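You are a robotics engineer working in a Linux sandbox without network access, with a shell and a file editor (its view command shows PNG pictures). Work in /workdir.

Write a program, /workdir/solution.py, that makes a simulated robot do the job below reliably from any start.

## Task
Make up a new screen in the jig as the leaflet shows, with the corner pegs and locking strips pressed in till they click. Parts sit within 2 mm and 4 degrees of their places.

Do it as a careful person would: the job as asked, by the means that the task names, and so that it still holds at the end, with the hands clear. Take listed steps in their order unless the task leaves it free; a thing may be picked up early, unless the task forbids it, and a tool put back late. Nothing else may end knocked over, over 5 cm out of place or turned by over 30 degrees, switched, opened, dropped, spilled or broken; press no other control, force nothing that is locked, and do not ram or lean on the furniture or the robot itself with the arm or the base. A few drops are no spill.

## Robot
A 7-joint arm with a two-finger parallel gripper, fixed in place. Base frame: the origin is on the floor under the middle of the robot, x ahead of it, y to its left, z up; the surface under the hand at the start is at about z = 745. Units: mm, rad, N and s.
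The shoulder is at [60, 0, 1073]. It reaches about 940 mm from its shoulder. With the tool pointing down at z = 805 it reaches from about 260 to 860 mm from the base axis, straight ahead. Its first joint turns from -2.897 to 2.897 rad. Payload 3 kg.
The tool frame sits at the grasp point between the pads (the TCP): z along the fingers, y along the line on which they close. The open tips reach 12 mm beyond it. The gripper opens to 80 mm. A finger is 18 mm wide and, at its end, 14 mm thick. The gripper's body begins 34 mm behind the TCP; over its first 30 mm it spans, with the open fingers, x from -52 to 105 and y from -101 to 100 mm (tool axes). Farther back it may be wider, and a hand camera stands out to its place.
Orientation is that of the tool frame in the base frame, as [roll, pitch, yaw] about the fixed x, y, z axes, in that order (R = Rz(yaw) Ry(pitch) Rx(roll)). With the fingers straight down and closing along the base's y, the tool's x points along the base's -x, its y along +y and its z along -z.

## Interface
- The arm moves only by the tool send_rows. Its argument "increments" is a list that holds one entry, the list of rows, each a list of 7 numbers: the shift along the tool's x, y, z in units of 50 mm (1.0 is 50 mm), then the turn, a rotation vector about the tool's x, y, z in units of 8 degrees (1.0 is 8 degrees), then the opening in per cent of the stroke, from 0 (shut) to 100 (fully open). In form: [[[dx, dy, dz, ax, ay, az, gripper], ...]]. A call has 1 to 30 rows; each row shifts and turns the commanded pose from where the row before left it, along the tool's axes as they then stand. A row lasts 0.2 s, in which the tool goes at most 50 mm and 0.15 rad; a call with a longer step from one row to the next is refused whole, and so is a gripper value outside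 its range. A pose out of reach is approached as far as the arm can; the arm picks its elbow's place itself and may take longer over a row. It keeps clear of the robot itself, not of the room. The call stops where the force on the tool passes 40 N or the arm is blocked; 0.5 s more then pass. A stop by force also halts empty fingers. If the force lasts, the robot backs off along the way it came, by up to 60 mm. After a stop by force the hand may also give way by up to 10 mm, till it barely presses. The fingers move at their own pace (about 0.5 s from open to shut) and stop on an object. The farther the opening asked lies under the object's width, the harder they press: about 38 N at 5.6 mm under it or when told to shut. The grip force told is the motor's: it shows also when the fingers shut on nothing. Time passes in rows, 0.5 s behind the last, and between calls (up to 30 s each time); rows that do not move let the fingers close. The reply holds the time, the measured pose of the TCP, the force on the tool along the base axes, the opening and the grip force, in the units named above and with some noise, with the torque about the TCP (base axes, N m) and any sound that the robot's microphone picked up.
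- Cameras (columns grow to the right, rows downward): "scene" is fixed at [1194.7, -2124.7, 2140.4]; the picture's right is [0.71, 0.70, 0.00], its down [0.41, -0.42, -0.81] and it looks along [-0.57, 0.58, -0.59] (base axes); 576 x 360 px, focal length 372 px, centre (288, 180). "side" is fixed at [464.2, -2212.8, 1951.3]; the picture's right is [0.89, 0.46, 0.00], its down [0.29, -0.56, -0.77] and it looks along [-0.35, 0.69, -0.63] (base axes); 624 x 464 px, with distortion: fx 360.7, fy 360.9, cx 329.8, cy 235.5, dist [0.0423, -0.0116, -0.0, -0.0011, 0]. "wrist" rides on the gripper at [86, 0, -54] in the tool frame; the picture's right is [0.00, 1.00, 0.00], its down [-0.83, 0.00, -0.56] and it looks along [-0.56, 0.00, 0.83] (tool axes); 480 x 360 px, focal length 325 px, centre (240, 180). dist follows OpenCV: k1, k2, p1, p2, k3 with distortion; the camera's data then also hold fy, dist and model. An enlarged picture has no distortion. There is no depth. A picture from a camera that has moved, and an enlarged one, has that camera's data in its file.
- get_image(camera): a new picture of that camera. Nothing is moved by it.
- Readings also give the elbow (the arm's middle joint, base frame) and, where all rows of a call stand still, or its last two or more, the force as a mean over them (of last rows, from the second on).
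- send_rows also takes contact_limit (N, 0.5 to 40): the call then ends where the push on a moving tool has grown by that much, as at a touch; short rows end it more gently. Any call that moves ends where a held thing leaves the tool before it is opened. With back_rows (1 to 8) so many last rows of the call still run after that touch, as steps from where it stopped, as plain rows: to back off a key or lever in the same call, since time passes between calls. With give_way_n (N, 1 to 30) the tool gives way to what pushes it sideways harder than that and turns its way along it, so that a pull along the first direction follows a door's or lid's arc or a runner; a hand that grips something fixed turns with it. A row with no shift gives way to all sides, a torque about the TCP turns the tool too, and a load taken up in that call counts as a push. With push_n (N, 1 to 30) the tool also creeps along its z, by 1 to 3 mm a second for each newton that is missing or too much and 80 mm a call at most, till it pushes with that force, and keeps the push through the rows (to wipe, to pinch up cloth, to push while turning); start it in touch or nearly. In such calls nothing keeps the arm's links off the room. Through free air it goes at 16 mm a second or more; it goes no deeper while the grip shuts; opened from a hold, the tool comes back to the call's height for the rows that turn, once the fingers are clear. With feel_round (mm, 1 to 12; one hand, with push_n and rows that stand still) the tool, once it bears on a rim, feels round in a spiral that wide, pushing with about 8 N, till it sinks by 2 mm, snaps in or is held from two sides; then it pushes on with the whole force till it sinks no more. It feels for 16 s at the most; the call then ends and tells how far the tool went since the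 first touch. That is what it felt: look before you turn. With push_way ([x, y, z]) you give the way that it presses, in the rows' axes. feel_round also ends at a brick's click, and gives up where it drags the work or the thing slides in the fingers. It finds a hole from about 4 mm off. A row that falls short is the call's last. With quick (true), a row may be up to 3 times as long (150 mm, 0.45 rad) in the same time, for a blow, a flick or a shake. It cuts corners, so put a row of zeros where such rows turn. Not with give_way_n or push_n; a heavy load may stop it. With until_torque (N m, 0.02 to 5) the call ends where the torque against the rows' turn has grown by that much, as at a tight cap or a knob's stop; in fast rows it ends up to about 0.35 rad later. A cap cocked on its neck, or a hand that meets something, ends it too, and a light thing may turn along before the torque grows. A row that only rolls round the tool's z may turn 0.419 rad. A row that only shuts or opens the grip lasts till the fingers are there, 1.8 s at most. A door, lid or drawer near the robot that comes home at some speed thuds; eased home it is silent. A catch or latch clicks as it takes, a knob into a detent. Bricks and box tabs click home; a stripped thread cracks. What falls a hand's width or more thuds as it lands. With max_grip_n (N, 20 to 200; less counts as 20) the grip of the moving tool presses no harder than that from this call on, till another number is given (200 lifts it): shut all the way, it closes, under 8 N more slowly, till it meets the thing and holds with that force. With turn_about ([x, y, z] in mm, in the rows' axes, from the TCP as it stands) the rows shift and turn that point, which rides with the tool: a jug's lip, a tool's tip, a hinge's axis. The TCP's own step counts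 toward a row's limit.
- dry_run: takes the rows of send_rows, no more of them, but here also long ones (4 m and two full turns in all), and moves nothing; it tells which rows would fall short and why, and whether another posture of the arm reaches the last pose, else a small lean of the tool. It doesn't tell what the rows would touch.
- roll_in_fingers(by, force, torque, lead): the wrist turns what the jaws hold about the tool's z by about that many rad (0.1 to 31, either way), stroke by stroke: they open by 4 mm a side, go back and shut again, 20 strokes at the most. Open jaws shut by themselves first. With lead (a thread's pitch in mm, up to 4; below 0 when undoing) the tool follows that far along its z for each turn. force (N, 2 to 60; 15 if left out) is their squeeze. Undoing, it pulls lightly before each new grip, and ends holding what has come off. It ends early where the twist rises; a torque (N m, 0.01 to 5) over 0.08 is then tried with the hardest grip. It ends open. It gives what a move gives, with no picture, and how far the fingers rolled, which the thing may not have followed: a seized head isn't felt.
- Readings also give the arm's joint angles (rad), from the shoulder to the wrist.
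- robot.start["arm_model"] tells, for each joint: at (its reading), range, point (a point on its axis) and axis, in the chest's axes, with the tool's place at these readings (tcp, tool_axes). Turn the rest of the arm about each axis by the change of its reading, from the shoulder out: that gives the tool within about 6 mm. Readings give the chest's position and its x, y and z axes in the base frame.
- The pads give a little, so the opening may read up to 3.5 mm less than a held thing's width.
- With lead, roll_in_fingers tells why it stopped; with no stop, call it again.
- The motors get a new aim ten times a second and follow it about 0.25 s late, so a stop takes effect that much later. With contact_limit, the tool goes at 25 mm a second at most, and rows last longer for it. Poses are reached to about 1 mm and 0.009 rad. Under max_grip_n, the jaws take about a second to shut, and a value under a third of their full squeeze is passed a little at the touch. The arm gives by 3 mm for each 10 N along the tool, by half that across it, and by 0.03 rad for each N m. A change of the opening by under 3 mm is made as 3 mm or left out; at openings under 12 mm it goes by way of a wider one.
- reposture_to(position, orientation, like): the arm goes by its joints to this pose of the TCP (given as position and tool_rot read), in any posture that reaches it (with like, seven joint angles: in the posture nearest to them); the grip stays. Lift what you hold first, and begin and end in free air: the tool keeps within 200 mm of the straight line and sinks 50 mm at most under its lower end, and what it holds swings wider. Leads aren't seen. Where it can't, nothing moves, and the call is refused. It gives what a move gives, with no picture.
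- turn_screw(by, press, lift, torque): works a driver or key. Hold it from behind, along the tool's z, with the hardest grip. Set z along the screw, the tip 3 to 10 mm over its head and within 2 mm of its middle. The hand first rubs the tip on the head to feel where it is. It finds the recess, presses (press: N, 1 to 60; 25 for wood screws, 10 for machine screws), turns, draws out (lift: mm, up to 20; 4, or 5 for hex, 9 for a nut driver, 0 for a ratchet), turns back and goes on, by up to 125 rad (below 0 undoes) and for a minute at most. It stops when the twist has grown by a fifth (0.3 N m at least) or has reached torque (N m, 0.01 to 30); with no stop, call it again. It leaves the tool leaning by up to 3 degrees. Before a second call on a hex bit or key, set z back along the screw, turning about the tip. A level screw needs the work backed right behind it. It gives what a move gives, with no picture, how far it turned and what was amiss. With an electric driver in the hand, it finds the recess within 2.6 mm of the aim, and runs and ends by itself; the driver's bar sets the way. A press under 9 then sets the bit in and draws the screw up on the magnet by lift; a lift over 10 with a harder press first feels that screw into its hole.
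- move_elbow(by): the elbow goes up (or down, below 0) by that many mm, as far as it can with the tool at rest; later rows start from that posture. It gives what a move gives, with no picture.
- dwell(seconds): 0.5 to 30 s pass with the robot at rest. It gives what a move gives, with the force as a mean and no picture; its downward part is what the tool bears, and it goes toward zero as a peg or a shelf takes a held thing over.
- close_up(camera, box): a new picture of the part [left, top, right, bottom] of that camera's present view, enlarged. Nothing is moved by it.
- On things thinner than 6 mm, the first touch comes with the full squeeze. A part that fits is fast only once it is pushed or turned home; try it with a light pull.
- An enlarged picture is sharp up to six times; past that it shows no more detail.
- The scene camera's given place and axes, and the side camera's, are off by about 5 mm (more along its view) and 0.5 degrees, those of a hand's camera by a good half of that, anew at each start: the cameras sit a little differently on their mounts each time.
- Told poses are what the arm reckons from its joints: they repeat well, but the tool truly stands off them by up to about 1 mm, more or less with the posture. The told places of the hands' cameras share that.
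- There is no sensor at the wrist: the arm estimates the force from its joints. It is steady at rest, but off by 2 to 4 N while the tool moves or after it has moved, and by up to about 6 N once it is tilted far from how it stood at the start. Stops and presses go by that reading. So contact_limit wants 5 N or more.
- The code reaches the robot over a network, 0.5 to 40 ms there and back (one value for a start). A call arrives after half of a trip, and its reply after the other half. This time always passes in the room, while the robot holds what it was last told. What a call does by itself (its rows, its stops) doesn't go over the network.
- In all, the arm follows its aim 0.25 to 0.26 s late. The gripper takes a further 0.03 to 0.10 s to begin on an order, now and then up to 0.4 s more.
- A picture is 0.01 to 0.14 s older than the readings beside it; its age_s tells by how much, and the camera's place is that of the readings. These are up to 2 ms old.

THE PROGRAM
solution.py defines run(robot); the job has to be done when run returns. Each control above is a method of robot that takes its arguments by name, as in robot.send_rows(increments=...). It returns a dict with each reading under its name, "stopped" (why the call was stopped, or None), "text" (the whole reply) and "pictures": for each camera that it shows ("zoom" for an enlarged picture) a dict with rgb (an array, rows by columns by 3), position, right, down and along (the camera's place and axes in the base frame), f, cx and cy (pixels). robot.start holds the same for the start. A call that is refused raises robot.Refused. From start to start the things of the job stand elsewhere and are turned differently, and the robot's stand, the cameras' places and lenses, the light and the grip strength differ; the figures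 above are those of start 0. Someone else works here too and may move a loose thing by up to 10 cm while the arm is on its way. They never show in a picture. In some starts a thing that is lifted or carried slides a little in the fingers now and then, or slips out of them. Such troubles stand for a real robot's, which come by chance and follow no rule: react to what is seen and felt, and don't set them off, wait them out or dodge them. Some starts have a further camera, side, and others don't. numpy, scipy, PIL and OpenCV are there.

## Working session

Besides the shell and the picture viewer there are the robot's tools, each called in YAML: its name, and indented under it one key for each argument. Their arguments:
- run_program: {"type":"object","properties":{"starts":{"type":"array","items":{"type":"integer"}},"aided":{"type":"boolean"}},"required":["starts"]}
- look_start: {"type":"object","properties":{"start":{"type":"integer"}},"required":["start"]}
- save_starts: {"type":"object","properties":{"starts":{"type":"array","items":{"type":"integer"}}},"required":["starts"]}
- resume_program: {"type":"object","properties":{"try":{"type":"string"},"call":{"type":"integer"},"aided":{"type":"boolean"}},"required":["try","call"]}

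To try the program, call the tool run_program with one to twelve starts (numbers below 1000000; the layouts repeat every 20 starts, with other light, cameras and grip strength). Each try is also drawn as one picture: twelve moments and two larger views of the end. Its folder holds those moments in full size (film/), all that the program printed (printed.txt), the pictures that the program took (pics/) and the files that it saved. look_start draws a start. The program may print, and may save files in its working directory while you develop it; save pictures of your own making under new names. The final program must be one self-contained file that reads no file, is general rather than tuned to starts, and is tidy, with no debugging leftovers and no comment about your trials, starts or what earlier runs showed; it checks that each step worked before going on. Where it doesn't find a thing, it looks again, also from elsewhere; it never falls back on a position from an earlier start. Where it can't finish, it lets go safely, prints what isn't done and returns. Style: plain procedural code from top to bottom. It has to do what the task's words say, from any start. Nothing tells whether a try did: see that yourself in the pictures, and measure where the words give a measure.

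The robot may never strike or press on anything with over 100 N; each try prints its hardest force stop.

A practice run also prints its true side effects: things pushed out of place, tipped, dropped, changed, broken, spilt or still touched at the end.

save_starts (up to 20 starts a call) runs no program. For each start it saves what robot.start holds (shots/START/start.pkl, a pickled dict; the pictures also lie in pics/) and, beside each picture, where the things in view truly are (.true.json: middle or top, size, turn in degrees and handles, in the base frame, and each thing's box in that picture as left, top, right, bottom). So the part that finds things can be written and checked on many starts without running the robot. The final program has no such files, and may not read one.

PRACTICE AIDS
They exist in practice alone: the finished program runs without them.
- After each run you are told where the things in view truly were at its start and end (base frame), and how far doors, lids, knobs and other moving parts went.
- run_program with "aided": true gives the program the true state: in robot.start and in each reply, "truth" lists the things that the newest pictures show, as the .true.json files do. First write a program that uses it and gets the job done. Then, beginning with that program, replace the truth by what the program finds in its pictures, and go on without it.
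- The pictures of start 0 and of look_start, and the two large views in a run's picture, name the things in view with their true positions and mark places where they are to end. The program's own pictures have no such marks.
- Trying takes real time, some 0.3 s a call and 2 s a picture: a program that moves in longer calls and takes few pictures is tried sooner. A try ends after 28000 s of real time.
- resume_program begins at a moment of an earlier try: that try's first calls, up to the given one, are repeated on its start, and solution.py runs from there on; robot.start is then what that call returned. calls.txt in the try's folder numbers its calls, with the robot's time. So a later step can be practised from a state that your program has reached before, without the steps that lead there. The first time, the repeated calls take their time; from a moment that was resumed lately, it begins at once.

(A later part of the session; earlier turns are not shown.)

```bash
cd /workdir; cat src/d_vision.py
```

```text
# ---------------------------------------------------------------- fitting shapes to pictures

NOTHING = np.zeros((0, 3)), np.zeros((0, 3, 3)), np.zeros((0, 3))


def picture_from(camera):
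    rgb = camera['rgb'].astype(np.float32)
    return dict(image=cv2.GaussianBlur(rgb, (0, 0), 0.7), f=camera['f'],
                centre=np.array([camera['cx'], camera['cy']]) - 0.5,
                tool=told_tool(), opening=STATE['reading']['gripper_width'])


def eye_of(picture):
    return inv(STATE['jig']) @ picture['tool'] @ STATE['mount']


def project(picture, points):
    return points[:, :2] / np.maximum(points[:, 2:], 1) * picture['f'] + picture['centre']


def as_obstacles(pose, boxes, grow):
    return (apply(pose, boxes.mean(axis=1)), np.tile(pose[:3, :3], (len(boxes), 1, 1)),
            np.diff(boxes, axis=1)[:, 0] / 2 + grow)


def free_share(starts, ends, others):
    """What share of the way from the starts to the ends is gone before an obstacle is met."""
    share = np.ones(len(ends))
    for middle, axes, half in zip(*others):
        start, way = (starts - middle) @ axes, (ends - starts) @ axes + 1e-9
        a, b = (-half - start) / way, (half - start) / way
        near, far = np.minimum(a, b).max(axis=1), np.maximum(a, b).min(axis=1)
        share = np.where((near < far) & (far > 0), np.minimum(share, near), share)
    return share


def hidden(eye, points, others):
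    """Which of the points the obstacles hide from the eye."""
    return free_share(eye, points, others) < 1


def in_sight(picture, eye, points, others):
    """The pixels of points, and which of them the picture shows."""
    local = apply(inv(eye), points)
    pixels = project(picture, local)
    shown = (local[:, 2] > 20) & (np.abs(pixels - picture['centre']) < picture['centre'] - 4).all(1)
    hand = as_obstacles(inv(STATE['jig']) @ picture['tool'], fingers(picture['opening'] + 4), 2)
    for boxes in hand, others:
        shown[shown] = ~hidden(eye[:3, 3], points[shown], boxes)
    return pixels, shown


def outline(picture, view, bodies):
    """The edges along which two joined convex bodies stand out in this view."""
    flat = [project(picture, apply(view, body)).astype(np.float32) for body in bodies]
    hulls = [cv2.convexHull(points, returnPoints=False)[:, 0] for points in flat]
    edges = []
    for k in 0, 1:
        rim, other = polygon(bodies[k][hulls[k]], 1.2), flat[1 - k][hulls[1 - k]]
        pixels = project(picture, apply(view, rim[:, :3]))
        edges.append(rim[[cv2.pointPolygonTest(other, tuple(p), True) < -0.3 for p in pixels]])
    return np.vstack(edges)


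def match_edges(picture, eye, kind, pose, others, reach):
    """Looks across a part's visible edges, up to `reach` mm, for edges in the picture."""
    view = inv(eye) @ pose
    edges = outline(picture, view, BODIES[kind]) if kind in BODIES else EDGES[kind]
    pixels, shown = in_sight(picture, eye, apply(pose, edges[:, :3]), others)
    if kind in EDGES:
        own = as_obstacles(np.eye(4), SOLIDS[kind], -0.55)
        shown &= ~hidden(inv(view)[:3, 3], edges[:, :3], own)
    edges, pixels = edges[shown], pixels[shown]
    if not len(edges):
        return edges, pixels, pixels, np.zeros(0), 1.0
    along = unit(project(picture, apply(view, edges[:, :3] + 0.1 * edges[:, 3:])) - pixels)
    across = along[:, ::-1] * [1, -1]
    reach = max(1.5, reach * picture['f'] / np.median(apply(view, edges[:, :3])[:, 2]))
    steps = np.arange(-np.ceil(reach) - 1, np.ceil(reach) + 1.1, 0.5)
    grid = (pixels[:, None, None] + steps[:, None, None] * across[:, None, None]
            + np.arange(-2, 3)[:, None] * along[:, None, None]).astype(np.float32)
    profile = cv2.remap(picture['image'], grid.reshape(len(edges), -1, 2), None, cv2.INTER_CUBIC,
                        borderMode=cv2.BORDER_REPLICATE).reshape(len(edges), -1, 5, 3).mean(axis=2)
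    rise = profile[:, 2:] - profile[:, :-2]
    slope = np.maximum(rise @ TINTS[kind], 0) if kind in TINTS else norm(rise, axis=2)
    before, here, after, steps = slope[:, :-2], slope[:, 1:-1], slope[:, 2:], steps[2:-2]
    peaks = (here >= after) & (here > before)
    best = np.arange(len(edges)), np.argmax(peaks * here ** 0.5 * np.exp(-(steps / reach) ** 2), 1)
    a, b, c = before[best], here[best], after[best]
    offset = steps[best[1]] + 0.5 * np.clip(0.5 * (a - c) / (a - 2 * b + c - 1e-9), -1, 1)
    weight = np.clip(b / 10, 0, 1) ** 2 * peaks[best]
    return edges, pixels + offset[:, None] * across, across, weight, reach


def adjust(pictures, kind, scene, spread, reaches, others):
    """Fits the numbers x in scene(x, picture) -> (eye, part's pose) to the pictures' edges.

    Returns them, the share of the visible edges that the pictures bear out, and their number."""
    spread, x = np.array(spread, float), np.zeros(len(spread))
    others = others[0], others[1], others[2] - 1.5

    def misses(x):
        views = [inv(eye) @ pose for eye, pose in (scene(x, p) for p in pictures)]
        return np.concatenate([((project(p, apply(view, m[0][:, :3])) - m[1]) * m[2]).sum(axis=1)
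                               for p, view, m in zip(pictures, views, matches)])

    for reach in reaches:
        matches = [match_edges(p, scene(x, p)[0], kind, scene(x, p)[1], others, reach)
                   for p in pictures]
        trust = np.concatenate([m[3] for m in matches])
        scale = np.concatenate([np.full(len(m[3]), m[4] / 4) for m in matches])
        if len(trust) < 15:
            return x, 0.0, 1000
        miss = left = misses(x)
        rates = np.stack([(misses(x + d) - miss) / 1e-3 for d in np.eye(len(x)) * 1e-3], axis=1)
        for _ in range(8):
            weight = trust / (1 + (left / scale) ** 2) * 0.25 / scale
            step = -np.linalg.solve(rates.T @ (rates * weight[:, None]) + np.diag(spread ** -2),
                                    rates.T @ (weight * miss) + x / spread ** 2)
            left = miss + rates @ step
        x = x + step
    borne = np.sqrt(trust) * np.exp(-(left / scale / 2) ** 2)
    lengthwise = np.concatenate([np.abs(m[0][:, 3]) > 0.999 for m in matches]) & (kind != 'peg')
    shares = [borne[group].mean() for group in (lengthwise, ~lengthwise) if group.any()]
    return x, np.mean(shares), len(borne)


def fit(pictures, kind, pose, spread, reaches, others, axes=np.eye(4)):
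    """A part's pose fitted to pictures, its score, and the weight of evidence for it.

    The spread is given along and about `axes`."""
    pivot = moved(axes, pose[:3, 3] - axes[:3, 3])
    rest, eyes = inv(pivot) @ pose, {id(p): eye_of(p) for p in pictures}
    x, score, count = adjust(pictures, kind, lambda x, p: (eyes[id(p)], pivot @ nudge(x) @ rest),
                             spread, reaches, others)
    return pivot @ nudge(x) @ rest, score, (score - 0.4) * count


def overlay(pictures, items, name, crop=None):  #D
    out = []  #D
    for p in pictures:  #D
        im = cv2.resize(p['image'].clip(0, 255).astype(np.uint8), None, fx=2, fy=2, interpolation=cv2.INTER_CUBIC)  #D
        for kind, pose in items:  #D
            e, m, a, w, r = match_edges(p, eye_of(p), kind, pose, ([], [], []), 0.6)  #D
            u = project(p, apply(inv(eye_of(p)) @ pose, e[:, :3]))  #D
            for q, b, ww in zip(u, m, w):  #D
                cv2.circle(im, tuple(((q + .5) * 32 - 8).astype(int)), 16, (0, 255, 0) if norm(q - b) < 1 and ww > .1 else (255, 0, 0), -1, cv2.LINE_AA, 4)  #D
        if crop:  #D
            c = project(p, apply(inv(eye_of(p)), items[0][1][None, :3, 3]))[0] * 2  #D
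            im = cv2.getRectSubPix(im, (crop, crop), tuple(c))  #D
        out.append(im)  #D
    if name: cv2.imwrite(name, np.hstack(out)[..., ::-1])  #D
    return np.hstack(out)  #D
# ---------------------------------------------------------------- finding things from above

# For each kind: how many there are, the height to look at, and its patch and the patch's
# surroundings in steps of 2 mm.
SEARCH = {'mesh panel': (1, 8, (115, 83), (135, 97)), 'long rail': (2, 20, (137, 11), (147, 19)),
          'short rail': (2, 21, (99, 11), (109, 19)), 'strip': (6, 10, (43, 7), (51, 15)),
          'peg': (4, 5, (11, 5), (21, 15))}
SURE = {'mesh panel': 0.55, 'long rail': 0.6, 'short rail': 0.55, 'strip': 0.5, 'peg': 0.58}


def colours_on(picture, points, others):
    """The log colours at points, and which of the points the picture shows."""
    pixels, shown = in_sight(picture, eye_of(picture), points, others)
    columns, rows = np.round(pixels * shown[:, None]).astype(int).T
    return np.log(picture['image'][rows, columns].clip(1) + 4), shown


def grid_points(xs, ys, z):
    return np.stack(np.broadcast_arrays(xs, ys[:, None], z), axis=2).reshape(-1, 3).astype(float)


def best_patch(layer, inner, outer, angles):
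    """Where a rectangle's mean most exceeds its surroundings': contrast, pixel and angle."""
    height, width = layer.shape
    side, found = int(np.hypot(height, width)), []
    for angle in angles:
        spin = cv2.getRotationMatrix2D((width / 2, height / 2), float(angle), 1)
        spin[:, 2] += (side - width) / 2, (side - height) / 2
        spun = cv2.warpAffine(layer, spin, (side, side))
        within, around = (cv2.boxFilter(spun, -1, size, normalize=False) for size in (inner, outer))
        contrast = within / np.prod(inner) - (around - within) / (np.prod(outer) - np.prod(inner))
        _, top, _, pixel = cv2.minMaxLoc(contrast)
        found.append((top, *(cv2.invertAffineTransform(spin) @ [*pixel, 1]), angle))
    return max(found)


def jig_in(pictures):
    """The jig's pose in the base frame, from pictures; None if they do not show it."""
    STATE['jig'] = np.eye(4)
    xs = ys = np.arange(-900, 900, 4)
    points = grid_points(xs, ys, BENCH_Z - TABLE_TOP + PLATE_TOP)
    total, count = np.zeros(len(points)), np.zeros(len(points))
    for picture in pictures:
        colours, shown = colours_on(picture, points, NOTHING)
        red, green, blue = (colours - np.median(colours[shown], axis=0)).T
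        total += shown * np.clip(blue - red, 0, 0.4) * (green > -1) * (blue - red < 0.7)
        count += shown
    layer = (total / np.maximum(count, 1)).reshape(len(ys), -1).astype(np.float32)
    for _ in range(4):
        _, column, row, angle = best_patch(layer, (75, 55), (87, 67), range(0, 180, 3))
        pose = shift(xs[0] + 4 * column, ys[0] + 4 * row, BENCH_Z - TABLE_TOP) @ turn(z=angle)
        if inv(pose)[1, 3] > 0:
            pose = pose @ turn(z=180)
        pose, score, _ = fit(pictures, 'jig', pose, [8, 8, 4, .1, .1, 3], (12, 9, 6, 4, 3), NOTHING)
        note('jig', six(pose), score)  #D
        if score > 0.45:
            return pose
        cv2.circle(layer, (int(column), int(row)), 20, 0, -1)
    return None


def calibrate(pictures, height_spread):
    """Fits the camera's true place on the hand together with the jig's pose."""
    jig, mount = STATE['jig'], STATE['mount']
    x, score, _ = adjust(pictures, 'jig',
                         lambda x, p: (inv(jig) @ p['tool'] @ mount @ nudge(x[:6]), nudge(x[6:])),
                         [4, 4, 6, .5, .5, .5, 6, 6, height_spread, .03, .03, 1],
                         (14, 10, 7, 5, 3, 2, 1.2, 0.8, 0.6), NOTHING)
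    STATE.update(jig=jig @ nudge(x[6:]), mount=mount @ nudge(x[:6]))
    note('calibrated', x, score, six(STATE['jig']))  #D
    return score


def surface_at(points, others=None):
    """The height under points of the obstacles; by default of what is fixed or home."""
    others = others or obstacles(FIXTURES[2], *(t for t in STATE['things'] if not t.get('home')))
    ends = np.column_stack([np.array(points)[:, :2], np.full(len(points), TABLE_TOP)])
    return TABLE_TOP + 300 * (1 - free_share(ends + upward(300), ends, others))


def resting_poses(kind, x, y, yaw, others):
    """The ways in which a part that is seen at a spot may rest there, level or propped up."""
    spot, half = shift(x, y) @ turn(z=yaw), VERTICES[kind].max(axis=0)
    level = spot @ shift(z=surface_at(np.add((x, y), 4 * np.array(CORNERS))).max())
    points = grid_points(np.linspace(-1, 1, 31) * half[0], np.linspace(-0.8, 0.8, 9) * half[1], 1)
    roll = 0.5 * (kind == 'mesh panel')
    plane = linprog([0, 0, 1], -points, -surface_at(apply(spot, points), others),
                    bounds=[(-0.5, 0.5), (-roll, roll), (None, None)]).x
    propped = spot @ shift(z=plane[2]) @ turn(*np.degrees([plane[1], -plane[0]]))
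    differs = np.abs(points @ plane - level[2, 3]).max() > 3
    return poses_on(kind, level) + (poses_on(kind, propped) if differs else [])


def poses_on(kind, spot):
    """The ways in which a part may lie on a flat spot, or sit in a slot or hole there."""
    floor = spot[2, 3]
    if kind == 'mesh panel':
        return [spot @ shift(z=7.7)]
    if kind == 'strip':
        in_slot = any((np.abs(inv(slot) @ spot)[1, [0, 3]] < (0.2, 6)).all()
                      and norm((slot - spot)[:2, 3]) < 30 for slot in RACK_SLOTS + HOMES[kind])
        return ([spot @ shift(z=5.5) @ turn(x=0 if in_slot and floor > PLATE_TOP else 180)]
                + [spot @ shift(z=7) @ turn(x=roll) @ shift(z=3.5) for roll in (-90, 90)])
    if kind == 'peg':
        return ([spot @ turn(z=angle) @ shift(z=8) @ turn(y=88) @ shift(z=4)
                 for angle in range(0, 360, 30)] + [spot @ shift(z=6) @ turn(x=180)]
                + [spot @ shift(z=height) for height in (6, 13) if floor > 20])
    return [spot @ shift(along, 0, 11) @ turn(x=roll)
            for along in (0, -14, 14) for roll in (0, 90, -90, 180)]


def settled(kind, pose):
    """A measured pose, set level on the surface under it if it is nearly so."""
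    points, level = BODIES[kind][0] if kind in BODIES else VERTICES[kind], pose.copy()
    if kind != 'peg':
        k = np.argmax(np.abs(pose[2, :3]))
        lean = np.degrees(np.cross(pose[:3, k], upward(np.sign(pose[2, k]))))
        level[:3, :3] = (turn(*lean) @ pose)[:3, :3]
    floors = surface_at(apply(level, points))
    gap = (apply(level, points)[:, 2] - floors).min()
    level, leeway = moved(level, upward(-gap)), 7 if gap < 0 and floors.max() < 1 else 3
    return level if np.abs(apply(level, points) - apply(pose, points)).max() < leeway else pose


def long_axis(kind, pose):
    return pose[:3, 2 if kind == 'peg' else 0]


def poses_near(kind, pose, others):
    """A pose, and the ways in which a part may rest about there."""
    x, y, _ = long_axis(kind, pose)
    return [pose] + resting_poses(kind, *pose[:2, 3], np.degrees(np.arctan2(y, x)), others)


def identify(pictures, kind, guesses, others):
    """The pose of a part that the pictures bear out best, and how well they do."""
    spread = [5, 5, 4] + {'peg': [10, 10, 15], 'strip': [2, 2, 8]}.get(kind, [1, 1, 3])

    def better(poses, reaches):
        return sorted((fit(pictures, kind, pose, spread, reaches, others) for pose in poses),
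                      key=lambda found: -found[2])

    for _ in range(3):
        rough = better(guesses, (8, 6, 4, 2))
        pose, score, _ = better([found[0] for found in rough[:3]], (4, 3, 2, 1.2, 0.9))[0]
        if not 0.25 < score < 0.7 or norm((pose - guesses[0])[:3, 3]) < 1.5:
            break
        guesses = poses_near(kind, pose, others)
    return pose, score


def likeness(kind, colours):
    """How much log colours, taken against the board's, look like a kind of part: 0 to 1."""
    red, green, blue = colours.T

    def ramp(value, start, width):
        return np.clip((value - start) / width, 0, 1)

    if kind == 'strip':
        return ramp(blue - red, 0.45, 0.3)
    if kind == 'peg':
        return ramp(-green, 0.4, 0.3) * ramp(blue - red, -0.1, 0.12) * ramp(red - blue, -0.7, 0.2)
    if kind == 'mesh panel':
        return np.maximum(ramp(green, 0.2, 0.1), ramp(2 * green - red - blue, 0.25, 0.2))
    return ramp(red, 0, 0.25) * ramp(red - blue, 0.1, 0.12) * ramp(red - green, 0.06, 0.06)


def layer_of(pictures, kind, xs, ys, z):
    """A map of likeness to a kind of part at one height, mostly from the steepest views."""
    points = grid_points(xs, ys, z)
    board = grid_points(np.arange(-460, 461, 12), np.arange(-200, 260, 12), 1)
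    plate = grid_points(np.arange(-112, 113, 4), np.arange(-72, 73, 4), PLATE_TOP + 1)
    on_jig = (np.abs(points[:, :2]) < (119, 79)).all(axis=1)
    total, count = np.zeros((2, len(points)))

    def usual(picture, samples):
        colours, seen = colours_on(picture, samples, obstacles())
        return np.median(colours[seen], axis=0) if seen.sum() > 20 else np.full(3, np.nan)

    for picture in pictures:
        colours, shown = colours_on(picture, points, obstacles(*FIXTURES[:2], *STATE['things']))
        ground = np.tile(usual(picture, board), (len(points), 1))
        rays = unit(eye_of(picture)[:3, 3] - points)
        if kind == 'peg':
            ground[on_jig] = usual(picture, plate) + 0.3  # the jig is almost as dark as a peg
            shown &= points[:, 1] - rays[:, 1] / rays[:, 2] * (z - TABLE_TOP) > TABLE_EDGE + 2
        weight = shown * np.isfinite(ground[:, 0]) * rays[:, 2] ** 24
        total += weight * likeness(kind, colours - np.nan_to_num(ground))
        count += weight
    return (total / (count + 1e-12)).reshape(len(ys), -1).astype(np.float32)


def nearest_views(pictures, point):
    showing = [p for p in pictures if in_sight(p, eye_of(p), point[None], NOTHING)[1][0]]
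    return sorted(showing or pictures, key=lambda p: norm(eye_of(p)[:3, 3] - point))[:3]


def find_parts(pictures, kind):
    """Adds the parts of a kind that the pictures show and that are not yet known.

    If too few are sure, doubtful ones make up the number; they get a close look later."""
    number, height, inner, outer = SEARCH[kind]
    xs, ys, doubtful = np.arange(-600, 600, 2), np.arange(-246, 380, 2), []
    layer = layer_of(pictures, kind, xs, ys, height)
    layer = cv2.morphologyEx(layer, cv2.MORPH_CLOSE, np.ones((7, 7) if 'rail' in kind else (3, 3)))
    if kind == 'peg':  # long dark bands are shadows, or the jig's rim
        layer -= np.maximum(*(cv2.morphologyEx(layer, cv2.MORPH_OPEN, np.ones(band))
                              for band in ((1, 23), (23, 1))))

    def rub_out(thing):
        pixels = (apply(thing['pose'], VERTICES[thing['kind']])[:, :2] - (xs[0], ys[0])) / 2
        hull = cv2.convexHull(pixels.round().astype(np.int32))
        cv2.fillConvexPoly(layer, hull, 0)
        cv2.polylines(layer, [hull], True, 0, 3)

    for thing in STATE['things']:
        if thing['kind'].split()[-1] in kind or not thing.get('home'):
            rub_out(thing)
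    if 'layers' in STATE: STATE['layers'].append(layer.copy())  #D
    for _ in range(number - len(things_of(kind)) + 5):
        contrast, column, row, yaw = best_patch(layer, inner, outer,
                                                range(0, 180, 20 if kind == 'peg' else 3))
        if contrast < 0.15 or len(things_of(kind)) == number:
            break
        spot = np.array([xs[0] + 2 * column, ys[0] + 2 * row, height])
        pose, score = identify(nearest_views(pictures, spot), kind,
                               resting_poses(kind, *spot[:2], yaw, obstacles()), obstacles())
        note('candidate', kind, spot[:2].round(), yaw, contrast, six(pose), score)  #D
        thing = dict(kind=kind, pose=pose, setbacks=0)
        if score > SURE[kind] and not has_fallen_over(thing):
            STATE['things'].append(thing)
            rub_out(thing)
        elif score > 0.3:
            doubtful.append((score - 0.2 * count_near(thing, STATE['phantoms']), thing))
        half = max(0, inner[0] / 4 - inner[1]) * turn(z=yaw)[:2, 0]
        ends = np.round((column, row) + np.outer(SIDES, half)).astype(int)
        cv2.line(layer, *ends.tolist(), 0, 2 * inner[1])
    for _, thing in sorted(doubtful, key=lambda entry: -entry[0]):
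        if len(things_of(kind)) < number and not count_near(thing, STATE['things']):
            STATE['things'].append(dict(thing, setbacks=1))


def count_near(thing, others):
    return sum(other['kind'] == thing['kind'] and norm((other['pose'] - thing['pose'])[:2, 3]) < 18
               for other in others)


def has_fallen_over(thing):
    return 'rail' in thing['kind'] and thing['pose'][2, 2] < 0.7


def things_of(kind):
    return [thing for thing in STATE['things'] if thing['kind'] == kind]
```

```bash
cd /workdir; cat src/e_plan.py
```

```text
# ---------------------------------------------------------------- choosing grasps and stop-overs

# For each kind: how far above its home it is let go, how far outward of it, by how much it is
# in its seat by then, and how far short of that it may stop.
SEATS = {'long rail': (0, 0.5, 7, 3), 'short rail': (0, 0, 11, 3), 'peg': (10, 0, 9, 5.7),
         'mesh panel': (0, 0, 7, 4.6), 'strip': (2, 0, 5.5, 2.5)}
BATCH = 4000  # so many poses are rated at once


def goals_for(kind):
    """The free places for a kind of part, going by where the parts under them have come to lie."""
    above, outward = SEATS[kind][:2]
    under = [t['pose'][:3, 3] for t in STATE['things'] if t.get('home') and t['kind'] != kind]
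    offset, goals = np.mean(under or [np.zeros(3)], axis=0) * [1, 1, 0], []
    holes = [(t['pose'] @ shift(88 * s))[:3, 3] for t in things_of('short rail') for s in SIDES]
    for home in HOMES[kind]:
        goal = moved(home, offset + upward(above) + outward * unit(home[:3, 3] * [1, 1, 0]))
        if kind == 'short rail':
            goal[0, 3] -= offset[0] / 2
        if kind == 'peg':
            hole = holes[np.argmin(norm(holes - home[:3, 3], axis=1))]
            goal[:2, 3] += (hole - goal[:3, 3])[:2] / 2
        if not any(t.get('home') and norm((t['pose'] - home)[:2, 3]) < 10 for t in things_of(kind)):
            goals.append(goal)
    return goals


def is_seated(thing, goal):
    """Whether a part stands at a goal, square, and with no corner caught on anything."""
    kind, pose = thing['kind'], thing['pose']
    points = VERTICES[kind][:8] if kind in ('peg', 'strip') else VERTICES[kind]
    too_high = (apply(pose, points) - apply(goal, points))[:, 2].max()
    askew = 0 if kind == 'peg' else abs((inv(goal) @ pose)[1, 0]) * points[:, 0].max()
    if norm((pose - goal)[:3, 3]) < 15: note('seat?', (pose - goal)[:3, 3], too_high, askew)  #D
    most_high, most_off = (6.5, 4) if kind == 'peg' else (3.3, 2.8)
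    return (pose[2, 2] > 0.97 and too_high < most_high and askew < 2.5
            and norm((pose - goal)[:2, 3]) < most_off)


def grasps_of(thing):
    """Tool poses in a part's frame, with the part's width between the pads and a cost."""
    kind, grasps = thing['kind'], []

    def add(face, floor, width, offsets, tilts, off_cost, extra=0):
        """Grasps from one face, with the finger tips ending at `floor` along its normal."""
        for tilt in tilts:
            reach = 12 * np.cos(np.radians(tilt)) + 9.3 * np.sin(np.radians(abs(tilt)))
            for offset in offsets:
                pose = face @ shift(offset, 0, floor + reach) @ turn(x=180) @ turn(y=tilt)
                grasps.append((pose, width, abs(offset) * off_cost + (tilt / 25) ** 2 + extra))

    if kind == 'mesh panel':
        for side in SIDES:
            add(shift(y=73 * side), 3, 4, [0], (-20, -10, 0, 10, 20), 0)
    elif kind == 'strip':
        offsets, tilts = (-34, -26, -16, -8, 0, 8, 16, 26, 34), (-20, -10, 0, 10, 20, 30)
        add(np.eye(4), -3.7, 14, offsets, tilts, 0.03)
        add(turn(x=180), -4, 14, offsets, tilts, 0.01)
        add(turn(x=180), 7, 4.3, offsets[::2], (-10, 0, 10), 0.01, 6)
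        for side in SIDES:
            add(shift(z=-3.75) @ turn(x=90 * side), -5.6, 18.5, offsets, tilts, 0.01)
            add(turn(x=90 * side), 3, 11, offsets[::2], (-10, 0, 10), 0.01, 10)
    elif kind == 'peg':
        for face in turn(y=90), turn(y=-90):
            add(face, -6.6, 16, (-6, -3, 0, 3, 6), (-35, -28, -21, -14, -7, 0, 10, 20, 35), 0.15)
            add(face, -4.5, 16, (-3, 0, 3), (-28, -21, -14, -7, 0, 10, 20, 35), 0.15)
            for skew in 0, -12, 12, -25, 25, -38, 38:
                add(shift(z=-9.5) @ face @ turn(z=90 + skew), -6.6, 31, (-5, -2.5, 0, 2.5, 5),
                    (-15, 0, 15), 0.2, abs(skew) / 4)
            for skew in -22, 22, -37, 37:
                add(face @ turn(z=skew), -6.6, 22, (-5, -2.5, 0, 2.5, 5), (-15, 0, 15), 0.2,
                    abs(skew) / 4)
        add(np.eye(4), -4, 16, [0], (-20, -10, 0, 10, 20), 0)
        add(turn(x=180), -4.5, 16, [0], (-28, -21, -10, 0, 10, 20, 28), 0)
        add(turn(x=180), 9, 8, [0], range(-45, 46, 15), 0, 3)
    elif has_fallen_over(thing):
        for roll, width in (90, 22), (-90, 22), (180, 24):
            add(turn(x=roll), 3, width, range(-60, 61, 20), (-20, 0, 20), 0.06)
    else:
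        end = 105 if kind == 'long rail' else 90
        add(np.eye(4), -7.5, 24, range(-end, end + 1, 15), (-20, -10, 0, 10, 20, 30), 0.06)
    return tuple(np.array(column) for column in zip(*grasps))


def twins(kind, pose):
    """The poses that are the same to a part's shape."""
    if kind != 'peg':
        return [pose, pose @ turn(z=180)]
    if abs(pose[2, 2]) > 0.9:
        return [pose @ turn(z=angle) for angle in range(0, 360, 15)]
    level = np.degrees(np.arctan2(pose[2, 1], pose[2, 0]))
    return [pose @ turn(z=level + angle) for angle in (0, 180, 12, -12, 168, 192)]


def spread_for(width):
    return np.maximum(width + 7, 16)


def rate_poses(poses, openings, others, most_roll=0.3):
    """For tool poses: a cost, infinite where the hand cannot come and go, and a posture."""
    if len(poses) > BATCH:
        batches = [rate_poses(poses[k:k + BATCH], openings[k:k + BATCH], others, most_roll)
                   for k in range(0, len(poses), BATCH)]
        return tuple(np.concatenate(column) for column in zip(*batches))
    cost, joints = np.full(len(poses), np.inf), np.zeros((len(poses), 7))
    left = np.nonzero((poses[:, 2, 2] < 0.03) & (np.abs(poses[:, 2, 1]) < most_roll))[0]

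    def hand_gap(poses, finger_lift):
        gaps = clearance(poses, HAND, others, 9) - 3
        for opening in np.unique(openings[left]):
            k = openings[left] == opening
            gaps[k] = np.minimum(gaps[k], clearance(moved(poses[k], upward(finger_lift)),
                                                    fingers(opening), others, 6))
        return gaps

    for lift, back in (0, 0), (12, 0), (35, 0), (0, 15), (0, 45), (0, 80):
        on_the_way = moved(poses[left], upward(lift) + back * way_out(poses[left]))
        left = left[hand_gap(on_the_way, 0) > 0.7]
    if len(left):
        poses = poses[left]
        joints[left], good = inverse(poses)
        gaps = arm_clearance(joints[left], others)
        good &= gaps > 5
        for above in moved(poses, upward(HOVER)), moved(poses, APPROACH * way_out(poses)):
            good[good] = inverse(above[good], joints[left][good])[1] if good.any() else []
        cost[left] = (3 * np.abs(poses[:, 2, 1]) + (6 - hand_gap(poses, 4)) ** 2 / 8
                      + strain(joints[left]) + 2 * np.clip(1 - gaps / 25, 0, 1))
        cost[left[~good]] = np.inf
    return cost, joints


def ways_to_hold(thing, places, grasps):
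    """For each place and grasp: the least cost, and the part's pose and the posture for it."""
    tools, widths, _ = grasps
    alike = [twins(thing['kind'], place) for place in places]
    parts, starts = np.concatenate(alike), np.cumsum([0, *map(len, alike)])
    cost, joints = rate_poses((parts[:, None] @ tools).reshape(-1, 4, 4),
                              np.tile(spread_for(widths), len(parts)), obstacles(thing),
                              0.55 if has_fallen_over(thing) else 0.3)
    cost, joints = cost.reshape(len(parts), -1), joints.reshape(len(parts), -1, 7)
    best = np.array([a + cost[a:b].argmin(axis=0) for a, b in zip(starts, starts[1:])])
    return cost[best, np.arange(len(tools))], parts[best], joints[best, np.arange(len(tools))]


def free_places(thing, rest):
    """Places near a part where it can be put down in the pose `rest`, with room all round."""
    others, places, taken = obstacles(thing), [], []
    spots = [(x, y) for x in range(-400, 401, 40) for y in range(-160, 130, 40)]
    spots.sort(key=lambda spot: norm(spot) + norm(spot - thing['pose'][:2, 3]) / 2)
    roomy = SOLIDS[thing['kind']] + np.outer(SIDES, 14 * (np.abs(rest[2, :3]) < 0.7))
    lift = 17 if thing['kind'] == 'peg' and rest[2, 2] < -0.3 else 3
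    for x, y in spots:
        floor = PLATE_TOP if abs(x) < 152 and abs(y) < 112 else 0
        poses = np.array([shift(x, y, floor) @ turn(z=yaw) @ rest for yaw in range(0, 360, 30)])
        free = clearance(moved(poses, upward(lift)), roomy, others) > 2
        if free.any() and len(taken) < 14 and all(norm(np.subtract((x, y), t)) > 70 for t in taken):
            taken.append((x, y))
            places += list(poses[free])
    return places


def stop_overs(thing):
    """Places where a part can be put down to be taken in another way."""
    kind = thing['kind']
    places = free_places(thing, {'strip': shift(z=44) @ turn(y=90), 'peg': shift(z=8) @ turn(y=90),
                                 'mesh panel': shift(z=7.7)}.get(kind, shift(z=11)))
    if kind == 'peg':
        holes = np.array([shift(x, y, 28 + SEATS[kind][0]) for x, y in HOLDER_HOLES])
        places += list(holes[clearance(holes, SOLIDS[kind][:1], obstacles(thing)) > 4])
    return places


def best_way(thing, goals, others, grasps):
    """The first move of the best way to a goal, perhaps by way of other places."""
    if not goals:
        return dict(cost=np.inf)
    table, parts, joints = ways_to_hold(thing, [thing['pose'], *goals, *others], grasps)
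    table += grasps[2] / 2 + 2
    table[1:1 + len(goals)] += grasps[2] * ('rail' in thing['kind'])
    to_go = np.full(len(table), np.inf)
    to_go[1:1 + len(goals)] = 0
    for _ in range(3):
        onward = (table[1:] + to_go[1:, None]).min(axis=0)
        to_go = np.minimum(to_go, (table + onward).min(axis=1))
    total = table[0] + table[1:] + to_go[1:, None]
    place, grasp = np.unravel_index(np.argmin(total), total.shape)
    return dict(cost=total.min(), grasp=grasps[0][grasp], width=grasps[1][grasp],
                start=parts[0, grasp], pick_joints=joints[0, grasp],
                goal=parts[place + 1, grasp], place_joints=joints[place + 1, grasp])


def slim(kind):
    return SOLIDS[kind] - np.outer(SIDES, [1.5] * 3)


def plan_carry(thing):
    """How best to take a part towards a free place; the cost is infinite if there is no way."""
    kind, upness = thing['kind'], thing['pose'][2, 2]
    tools, widths, cost = grasps_of(thing)
    whim = CHANCE.uniform(0, 3 * min(thing['setbacks'], 3), len(tools))  # so as not to fail alike
    grasps = tools, widths, cost + whim
    if kind == 'peg' and upness < -0.9:
        goals = free_places(thing, shift(z=11) @ turn(y=125))  # let go like this, it topples
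        return best_way(thing, goals, [], grasps)
    if has_fallen_over(thing):
        on_edge = shift(0, -8, 5) @ turn(x=150 if upness < -0.7 else 60)  # ready to be tipped over
        goals = [place @ on_edge for place in free_places(thing, shift(z=11))]
        return best_way(thing, goals, [], grasps)
    loose = obstacles(thing, *FIXTURES[1:], *(t for t in STATE['things'] if t.get('home')))
    goals = goals_for(kind)
    goals = [goal for goal in goals if clearance(goal[None], slim(kind), loose)[0] > 0] or goals
    ends = np.isfinite(ways_to_hold(thing, [thing['pose'], *goals], grasps)[0])
    if not ends[1:].any():
        raise Trouble(f'the hand cannot get to the place of the {kind}')
    way = best_way(thing, goals, [], grasps)
    if way['cost'] > 8 and ends[0].any():
        way = best_way(thing, goals, stop_overs(thing), [a[ends.any(axis=0)] for a in grasps])
        if np.isinf(way['cost']):
            way = best_way(thing, goals, stop_overs(thing), grasps)
    return way


def touches_on(thing):
    """Poses for the shut finger tips on a part, with a cost and the way to pull, if only one does.

    A rail is too slippery on top, so it is better to hook the tips behind its edge."""
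    kind, pose, touches = thing['kind'], thing['pose'], []
    points = BODIES[kind][0] if kind in BODIES else VERTICES[kind][:16]
    top = pose[:3, 3] + upward(apply(pose, points)[:, 2].max() - pose[2, 3])
    reach = 0 if kind == 'peg' else min(points[:, 0].max() - 12, 70)
    heading = np.degrees(np.arctan2(pose[1, 0], pose[0, 0]))
    for along, tilt in product((0, -0.5, 0.5, -1, 1), range(-60, 61, 15)):
        hand = turn(x=180) @ turn(y=tilt) @ shift(9 * np.sign(tilt), 0, -12)
        spot, cost = top + along * reach * pose[:3, 0], 2 * abs(along) + abs(tilt) / 30
        for yaw in range(0, 360, 15):
            touches.append((moved(turn(z=yaw) @ hand, spot), cost + 6 * ('rail' in kind), [0] * 3))
        if 'rail' in kind and abs(tilt) >= 30:
            for across in turn(z=heading - 90), turn(z=heading + 90):
                pull = -np.sign(tilt) * across[:3, 0]
                touches.append((moved(across @ hand, spot - 17 * pull + upward(-2)), cost, pull))
    return tuple(np.array(column) for column in zip(*touches))


def plan_drag(thing):
    """How best to drag a part with the shut finger tips to where it can be taken."""
    kind, pose, others = thing['kind'], thing['pose'], obstacles(thing)
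    shifts = np.array([turn(z=angle)[:3, 0] * far
                       for far in (25, 50, 80, 120) for angle in range(0, 360, 20)])
    for share in np.linspace(0.1, 1.1, 11):
        shifts = shifts[clearance(moved(pose, share * shifts + upward(1)), slim(kind), others) > 0]
    for aside in CORNERS:
        ends = pose[:2, 3] + shifts[:, :2] + 12 * np.array(aside)
        safe = (np.abs(ends[:, 0]) < 480) & (ends[:, 1] > TABLE_EDGE + 10)
        shifts = shifts[safe & (surface_at(ends) >= surface_at([pose[:3, 3]]))]
    if not len(shifts):
        return dict(cost=np.inf)
    grasps = grasps_of(thing)
    onward = (ways_to_hold(thing, moved(pose, shifts), grasps)[0] + grasps[2]).min(axis=1)
    tools, cost, pulls = touches_on(thing)
    effort, joints = rate_poses(tools, np.zeros(len(tools)), others)
    cost += effort + CHANCE.uniform(0, 2 * STATE['drags'], len(tools))  # so as not to fail alike
    table = cost[:, None] + onward + norm(shifts, axis=1) / 60
    table[pulls @ unit(shifts).T < 0.85 * norm(pulls, axis=1, keepdims=True)] = np.inf
    best = np.argsort(table.min(axis=1))[:24]
    ends = moved(tools[best, None], shifts).reshape(-1, 4, 4)
    total = table[best] + rate_poses(ends, np.zeros(len(ends)), others)[0].reshape(len(best), -1)
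    touch, k = np.unravel_index(np.argmin(total), total.shape)
    return dict(cost=total.min(), tool=tools[best[touch]], joints=joints[best[touch]], by=shifts[k])
```

```bash
cd /workdir; cat src/f_steps.py src/z_debug.py build.py
```

```text
# ---------------------------------------------------------------- looking round

def facing(yaw, tilt):
    """Rates the camera's poses by how far they are turned from one with this yaw and tilt."""
    wanted = turn(z=yaw) @ turn(x=180) @ turn(y=tilt) @ STATE['mount']
    return lambda eyes: 4 * norm(rotvec(eyes @ inv(wanted)), axis=1)


def steep(eyes):
    return 6 * (1 + eyes[:, 2, 2])


def point_at(spot, others):
    """Brings the shut finger tips to 6 mm over a spot. Returns the tool's pose for touching it."""
    poses = np.array([shift(*spot + upward(12)) @ turn(z=yaw) @ turn(x=180)
                      for yaw in range(0, 360, 15)])
    cost, joints = rate_poses(moved(poses, upward(1)), np.zeros(len(poses)), others)
    if np.isinf(cost.min()):
        raise Trouble('the hand cannot get there')
    k = np.argmin(cost + 0.3 * np.abs(joints - joints_now()).sum(axis=1))
    set_opening(0)
    travel(inverse(moved(poses[k], upward(30))[None], joints[k])[0][0])
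    if not move(moved(poses[k], upward(6)), contact_limit=10):
        raise Trouble('the hand met something on its way')
    return poses[k]


def feel_height():
    """Touches the jig's plate, to learn its height as the arm reckons it."""
    pose = point_at(upward(PLATE_TOP), obstacles())
    move(moved(pose, upward(-5)), step=0.5, contact_limit=6)
    move(moved(tool(), upward(-2)), step=1)
    error = (tool() - pose)[2, 3]
    note('height', error, STATE['reading']['contact_force'])  #D
    move(moved(pose, upward(HOVER)))
    if abs(error) < 4:
        STATE['jig'] = STATE['jig'] @ shift(z=error)
        STATE['aim'] = shift(z=-error) @ STATE['aim']


def locate_jig():
    """Finds the jig, then measures it and the camera's place on the hand from several sides."""
    pictures, pose = [], None
    for reach, headings in (480, (50, 10, -30)), (600, (-10, 30, 70)), (420, (110, -70, -110)):
        for heading in headings:
            view = turn(z=heading) @ shift(reach, 0, BENCH_Z + 485) @ turn(y=180) @ turn(y=20)
            travel(inverse(view[None])[0][0])
            pictures.append(take_picture())
        pose = jig_in(pictures)
        if pose is not None:
            break
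    else:
        raise Trouble('the jig was not found')
    STATE['jig'], pictures = pose, []
    for _ in range(2):
        for y, far, yaw, tilt in [(-30, 450, -90, 30), (0, 330, 0, 20), (-100, 220, 0, 0),
                                  (-100, 220, -90, 0), (-100, 220, 180, 0), (0, 330, 180, 20),
                                  (-100, 330, 90, 20)]:
            pictures.append(look_at(np.array([0, y, 0]), far, facing(yaw, tilt)))
        if calibrate(pictures, 6) > 0.6:
            feel_height()
            calibrate(pictures, 0.03)
            return
    raise Trouble('the jig could not be measured')


def pictures_of_bench(far):
    """Pictures from above that between them show all of the bench where parts may lie."""
    fixed, pictures = obstacles(*STATE['things']), []
    unseen = grid_points(np.arange(-525, 526, 25), np.arange(-240, 261, 25), 12)
    unseen = unseen[(np.abs(unseen[:, 0]) > 240) | (unseen[:, 1] < 160)]
    unseen[:, 2] = surface_at(unseen).clip(0) + 12

    def misses_much(eyes):
        local = (near - eyes[:, None, :3, 3]) @ eyes[:, :3, :3]
        across, down = np.moveaxis(local[..., :2] / local[..., 2:], 2, 0)
        framed = (np.abs(across) < 0.7) & (np.abs(down + 0.12) < 0.4)
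        return steep(eyes) - 5 * framed.mean(axis=1)

    while len(unseen) and len(pictures) < 16:
        near = unseen[norm(unseen - unseen[np.argmin(unseen[:, 0])], axis=1) < 0.8 * far]
        pictures.append(look_at(near.mean(axis=0), far, misses_much))
        eye = eye_of(pictures[-1])
        seen = in_sight(pictures[-1], eye, unseen, fixed)[1]
        seen &= unit(eye[:3, 3] - unseen)[:, 2] > 0.75
        unseen = unseen[~seen & (norm(unseen - near.mean(axis=0), axis=1) > 40)]
    return pictures


def forget(thing):
    STATE['things'] = [other for other in STATE['things'] if other is not thing]


def survey(far):
    """Looks over the whole bench: drops the loose parts that are gone and adds those it finds."""
    set_opening(16)
    pictures = pictures_of_bench(far)
    for thing in STATE['things']:
        kind, views = thing['kind'], nearest_views(pictures, thing['pose'][:3, 3])
        if not thing.get('home'):
            pose, score = identify(views, kind, [thing['pose']], obstacles(thing))
            if (score < SURE[kind] - 0.05 or norm((pose - thing['pose'])[:3, 3]) > 5
                    or has_fallen_over(thing)):
                note('gone', kind, six(thing['pose']), six(pose), score)  #D
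                forget(thing)
    for kind in SEARCH:
        if len(things_of(kind)) < len(HOMES[kind]):
            find_parts(pictures, kind)
    note('SURVEY', far, len(pictures), [len(things_of(kind)) for kind in HOMES])  #D
    STATE.setdefault('surveys', []).append(([p['call'] for p in pictures], [dict(t) for t in STATE['things']]))  #D


def inspect(thing):
    """Measures a part from two sides at close range."""
    kind, pose, others = thing['kind'], thing['pose'], obstacles(thing)
    far = 170 if kind in ('peg', 'strip') else 270
    first = look_at(pose[:3, 3], far, steep)

    def slanted(eyes):
        apart = np.degrees(np.arccos(np.clip(eyes[:, :3, 2] @ eye_of(first)[:3, 2], -1, 1)))
        lengthwise = np.abs(eyes[:, :3, 2] @ long_axis(kind, pose))
        return np.abs(apart - 42) / 6 + 3 * np.abs(lengthwise - 0.5)

    pictures = [first, look_at(pose[:3, 3], far, slanted)]
    found, score = identify(pictures, kind, poses_near(kind, pose, others), others)
    note('inspect', kind, six(pose), '->', six(found), score, 'settled', six(inv(found) @ settled(kind, found))[:3])  #D
    STATE.setdefault('looks', []).append((kind, pose, found, [p['call'] for p in pictures], [dict(t) for t in STATE['things'] if t is not thing]))  #D
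    if score < SURE[kind] + (0.05 if has_fallen_over(dict(thing, pose=found)) else -0.1):
        forget(thing)
        STATE['phantoms'].append(thing)
        raise Trouble(f'the {kind} is not where it was')
    thing['pose'] = settled(kind, found)


# ---------------------------------------------------------------- handling

def is_holding():
    return STATE['held'] is not None and STATE['reading']['gripper_width'] > 1.5


def let_go():
    """Opens the fingers a little and backs away."""
    if STATE['opening'] == 0:
        move(tool())  # a part that is let go under load may spring away
        set_opening(spread_for(STATE['reading']['gripper_width'] + 1))
    STATE['held'] = None
    move(moved(tool(), APPROACH * way_out(tool())), step=10)


def look_in_hand():
    """Measures how the held part lies in the fingers, and allows for it if it has slid.

    Returns whether the part was made out."""
    thing, hand, picture = STATE['held'], tool(), take_picture()
    held, others = inv(STATE['grasp']), obstacles(thing)

    def refit(x, z, pitch_spread, favour):
        spread, reaches = [2, 0.7, 1, 0.2, pitch_spread, 0.4], (5, 3, 2, 1.2, 0.8, 0.6)
        pose, score, _ = fit([picture], thing['kind'], hand @ shift(x, 0, z) @ held,
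                             spread, reaches, others, hand)
        return score + favour, score, inv(hand) @ pose

    found = [refit(0, 0, 0.01, 0.2), refit(0, 0, 4, 0.12)]
    if max(found[0][1], found[1][1]) < 0.7:
        found += [refit(x, z, 3, 0) for x, z in [(0, 5), (0, 10), (-4, 4), (4, 4), (-6, 0), (6, 0)]]
    _, score, seen = max(found, key=lambda entry: entry[0])
    note('in hand', *[x for f in found[:1] for x in ((f[2] - held)[:3, 3], f[1])], *(['SLID', np.r_[(seen - held)[:3, 3], 0, np.degrees(rotvec(seen @ inv(held)))[1], 0], score] if seen is not found[0][2] else []), STATE['reading']['gripper_width'])  #D
    STATE.setdefault('hands', []).append((thing['kind'], hand @ held, hand @ seen, picture['call']))  #D
    if score > 0.55:
        held = turn(y=np.degrees(rotvec(seen @ inv(held))[1])) @ held
        held[[0, 2], 3] = seen[[0, 2], 3]
        STATE['grasp'] = inv(held)
    return score > 0.55


def pick(thing, way):
    """Takes a part as planned and lifts it."""
    kind, pose = thing['kind'], way['start'] @ way['grasp']
    set_opening(spread_for(way['width']))
    travel(inverse(moved(pose, APPROACH * way_out(pose))[None], way['pick_joints'])[0][0])
    if not (move(moved(pose, 7 * way_out(pose)), contact_limit=10)
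            and move(pose, step=1.5, contact_limit=8)):
        if norm((tool() - pose)[:3, 3]) > 3:
            raise Trouble(f'the hand met something on its way to the {kind}')
        move(moved(tool(), upward(0.7)))
    if way['width'] > 10:
        set_opening(way['width'] - 2)  # so that the pads touch gently
    set_opening(0)
    note('gripped', six(inv(pose) @ tool())[:3], STATE['reading']['gripper_width'])  #D
    least = min(way['width'], 16) if kind == 'peg' else way['width']
    if not least - 3.6 < STATE['reading']['gripper_width'] < way['width'] + 3:
        raise Trouble(f'the {kind} is not in the fingers')
    STATE.update(held=thing, grasp=way['grasp'])
    if not move(moved(pose, upward(HOVER)), step=10):
        raise Trouble(f'the {kind} did not come up')
    STATE.update(snaps=0, drags=0)


def hover(goal, joints):
    travel(inverse(moved(goal @ STATE['grasp'], upward(HOVER))[None], joints)[0][0])


def lower(goal, depth, sway):
    """Lowers the held part by `depth` into its seat, swaying it lightly over the seat's rim.

    Returns by how much it stays too high."""
    grasp = STATE['grasp']
    if move(moved(goal, upward(depth + 2)) @ grasp, contact_limit=10):
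        if sway:
            heights = np.arange(depth + 1.2, min(depth - 3.5, 3), -0.085)
            path = [moved(goal @ turn(z=0.25 * sway * np.sin(0.4 * k)),
                          [sway * np.sin(0.9 * k), sway * np.sin(0.62 * k), height])
                    for k, height in enumerate(heights)]
            move(*[pose @ grasp for pose in path], moved(goal, upward(heights[-1])) @ grasp)
        is_in = sway and (tool() - goal @ grasp)[2, 3] < depth - 2
        push, limit = (3, 14) if is_in else (1, 8)
        move(moved(goal, upward(-push)) @ grasp, step=1.5, contact_limit=limit)
    if not is_holding():
        raise Trouble('the part slipped out of the fingers')
    STATE['held']['pose'] = tool() @ inv(grasp)
    note('down', sway, (STATE['held']['pose'] - goal)[:3, 3], STATE['reading']['contact_force'])  #D
    return (STATE['held']['pose'] - goal)[2, 3]


def tip_over(thing):
    """Loosens the grip on a rail that leans on its edge, and nudges it on to its next face."""
    slope = tool()[:3, 1] * np.sign(-tool()[2, 1])
    ahead = unit(slope * [1, 1, 0])
    set_opening(STATE['reading']['gripper_width'] + 4.5)
    move(moved(tool(), 7 * ahead + upward(4)), moved(tool(), 20 * ahead + upward(8)), step=2)
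    thing['pose'] = moved(thing['pose'], 15 * ahead)


def carry(thing, way):
    """Takes a part to where it was planned to go, or back to where it was if that fails."""
    kind, goal = thing['kind'], way['goal']
    (depth, slack), sways = SEATS[kind][2:], (0, 1.5, 3) if kind == 'strip' else (1.2, 2, 2.7)
    if goal[2, 2] < 0.9 or goal[2, 3] < 15:
        depth, slack, sways = 5, 2.5, (0, 0)
    pick(thing, way)
    try:
        if kind in EDGES and not look_in_hand() and thing['setbacks'] < 2:
            raise Trouble(f'the {kind} does not lie in the fingers as planned')
        for sway in sways:
            hover(goal, way['place_joints'])
            look_in_hand()
            if lower(goal, depth, sway) < slack:
                if has_fallen_over(thing):
                    tip_over(thing)
                let_go()
                return
            move(moved(tool(), upward(HOVER - 10)), step=10)
        raise Trouble(f'the {kind} could not be put down')
    except Trouble:
        if is_holding():
            hover(way['start'], way['pick_joints'])
            lower(way['start'], 8, 0)
        raise


def drag(thing, way):
    """Drags a part over the bench with the shut finger tips."""
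    pose = way['tool']
    set_opening(0)
    travel(inverse(moved(pose, APPROACH * way_out(pose))[None], way['joints'])[0][0])
    if not move(moved(pose, upward(6)), contact_limit=10):
        raise Trouble(f"the hand met something on its way to the {thing['kind']}")
    move(moved(pose, upward(-6)), step=0.5, contact_limit=6)
    pressed = moved(tool(), upward(-3))
    note('touch', (tool() - pose)[:3, 3], STATE['reading']['contact_force'], joints_now())  #D
    move(pressed)
    move(moved(pressed, way['by']), step=3, contact_limit=15)
    note('dragged', (tool() - pose)[:3, 3], STATE['reading']['contact_force'])  #D
    thing['pose'] = moved(thing['pose'], (tool() - pressed)[:3, 3] * [1, 1, 0])
    STATE['drags'] += 1
    move(moved(tool(), upward(HOVER)), step=10)


def press(thing, goal):
    """Presses on a peg or strip with the shut finger tips, ever harder, till it snaps home."""
    kind, start = thing['kind'], thing['pose']
    pose = point_at(start[:3, 3] + upward(SOLIDS[kind][0, 1, 2]), obstacles(thing))
    straighten = (goal - start)[:3, 3] * [1, 1, 0] * (kind == 'peg')
    for sway in 0, 1, 2:
        for depth in range(2, 34, 2):
            snapped = STATE['snaps'] > 0 and not sway
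            aside = straighten * min(1, depth / 8) + [sway * np.cos(depth), sway * np.sin(depth), 0]
            if not move(moved(pose, aside + upward(-depth)), step=1) or snapped:
                break
        note('pressed', depth, (tool() - pose)[:3, 3], (tool() - pose)[2, 3] + start[2, 3], STATE['reading']['contact_force'], STATE['snaps'])  #D
        thing['pose'] = moved(start, straighten + upward(min(0, (tool() - pose)[2, 3])))
        move(moved(tool(), upward(4)))
        if STATE['snaps'] and thing['pose'][2, 3] < HOMES[kind][0][2, 3] + 2:
            break
    move(moved(pose, upward(40)))
    if not STATE['snaps']:
        thing['jammed'] = True
        raise Trouble(f'the {kind} did not snap')


# ---------------------------------------------------------------- the job

def advance(thing):
    """Takes a part one step nearer to being home."""
    kind = thing['kind']
    inspect(thing)
    seats = [goal for goal in goals_for(kind) if is_seated(thing, goal)]
    if seats and not thing.pop('jammed', False):
        if kind in ('peg', 'strip'):
            press(thing, seats[0])
        thing['home'], STATE['snaps'] = True, 0
        note('HOME', kind, six(thing['pose']))  #D
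        return
    for plan, act in (plan_carry, carry), (plan_drag, drag):
        way = plan(thing)
        if np.isfinite(way['cost']):
            note(*(['PLAN', kind, way['cost'], six(way['grasp']), '->', six(way['goal'])] if act is carry else ['DRAG', kind, way['cost'], six(way['tool']), way['by']]))  #D
            act(thing, way)
            return
    raise Trouble(f'there is no way to get hold of the {kind}')


def recover():
    """Sets down what the fingers still hold, and gets the hand clear."""
    if is_holding():
        move(moved(tool(), upward(-tool()[2, 3])), step=5, contact_limit=8)
        STATE['held']['pose'] = tool() @ inv(STATE['grasp'])
    if tool()[2, 3] < 120:
        let_go()
    STATE['held'] = None


def left_to_do():
    """The kinds of part, in the leaflet's order, with how many of them are not yet home."""
    counts = {kind: len(homes) - sum(t.get('home', False) for t in things_of(kind))
              for kind, homes in HOMES.items()}
    return {kind: count for kind, count in counts.items() if count}


def assemble():
    """Brings the parts home kind by kind, and looks over the bench again after any trouble."""
    troubles, steps, must_look = 0, 0, True
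    while left_to_do() and steps < 25:
        kind, thing = next(iter(left_to_do())), {}
        try:
            if must_look:
                survey((480, 480, 330, 400, 280)[troubles % 5])
            waiting = [t for t in things_of(kind) if not t.get('home')]
            if not waiting:
                raise Trouble(f'a {kind} is missing')
            thing = min(waiting, key=lambda t: (t['setbacks'], norm((t['pose'] - tool())[:3, 3])))
            advance(thing)
            thing['setbacks'], steps, must_look = 0, steps + 1, False
            if thing.get('home'):
                troubles, steps = 0, 0
        except Trouble as trouble:
            note('TROUBLE', trouble)  #D
            thing['setbacks'] = thing.get('setbacks', 0) + 1
            troubles, must_look = troubles + 1, True
            recover()
            if troubles == 15:
                raise
            if troubles % 5 == 0:  # one loose part may have been taken for another
                STATE['things'] = [t for t in STATE['things'] if t.get('home')]


def run(robot):
    camera = robot.start['pictures']['wrist']
    STATE.update(robot=robot, reading=robot.start, jig=np.eye(4), things=[], phantoms=[],
                 held=None, opening=80.0, snaps=0, drags=0)
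    STATE['mount'] = inv(told_tool()) @ pose_of(camera['position'],
                                                [camera[k] for k in ('right', 'down', 'along')])
    STATE['aim'] = tool()
    load_arm(robot.start)
    try:
        locate_jig()
        assemble()
        look_at(np.zeros(3), 400, steep)  # leaves the hand well clear of the screen
    except Trouble as trouble:
        print(f'Stopped: {trouble}.')
    missing = ', '.join(f'{count} x {kind}' for kind, count in left_to_do().items())
    print(f'Not done, these are not in place: {missing}.' if missing else 'The screen is made up.')
job=run
def run(robot):
    import traceback
    t0=time.time()
    try: job(robot)
    except Exception: note(traceback.format_exc()[-700:]);print(STATE['log'][-1][-300:])
    note('END',round(time.time()-t0),'s real')
    open('log.txt','w').write('\n'.join(STATE['log']))
    pickle.dump({k:v for k,v in STATE.items() if k not in('robot','reading')},open('state.pkl','wb'))
import glob,sys,re
src=''.join(open(f).read() for f in sorted(glob.glob('/workdir/src/[a-y]_*.py')))
if len(sys.argv)>1 and sys.argv[1]=='final':
    src=''.join(l for l in src.splitlines(True) if not l.rstrip().endswith('#D'))
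    open('/workdir/solution.py','w').write(src)
else:
    open('/workdir/dev/sol.py','w').write(src)
    extra=open(sys.argv[1]).read() if len(sys.argv)>1 else open('/workdir/src/z_debug.py').read()
    open('/workdir/solution.py','w').write(src+'\n'+extra)
```

```bash
cd /workdir; python3 build.py; python3 -c "import ast;ast.parse(open('solution.py').read())"; cp -r src src_042
```

```text
(no output)
```

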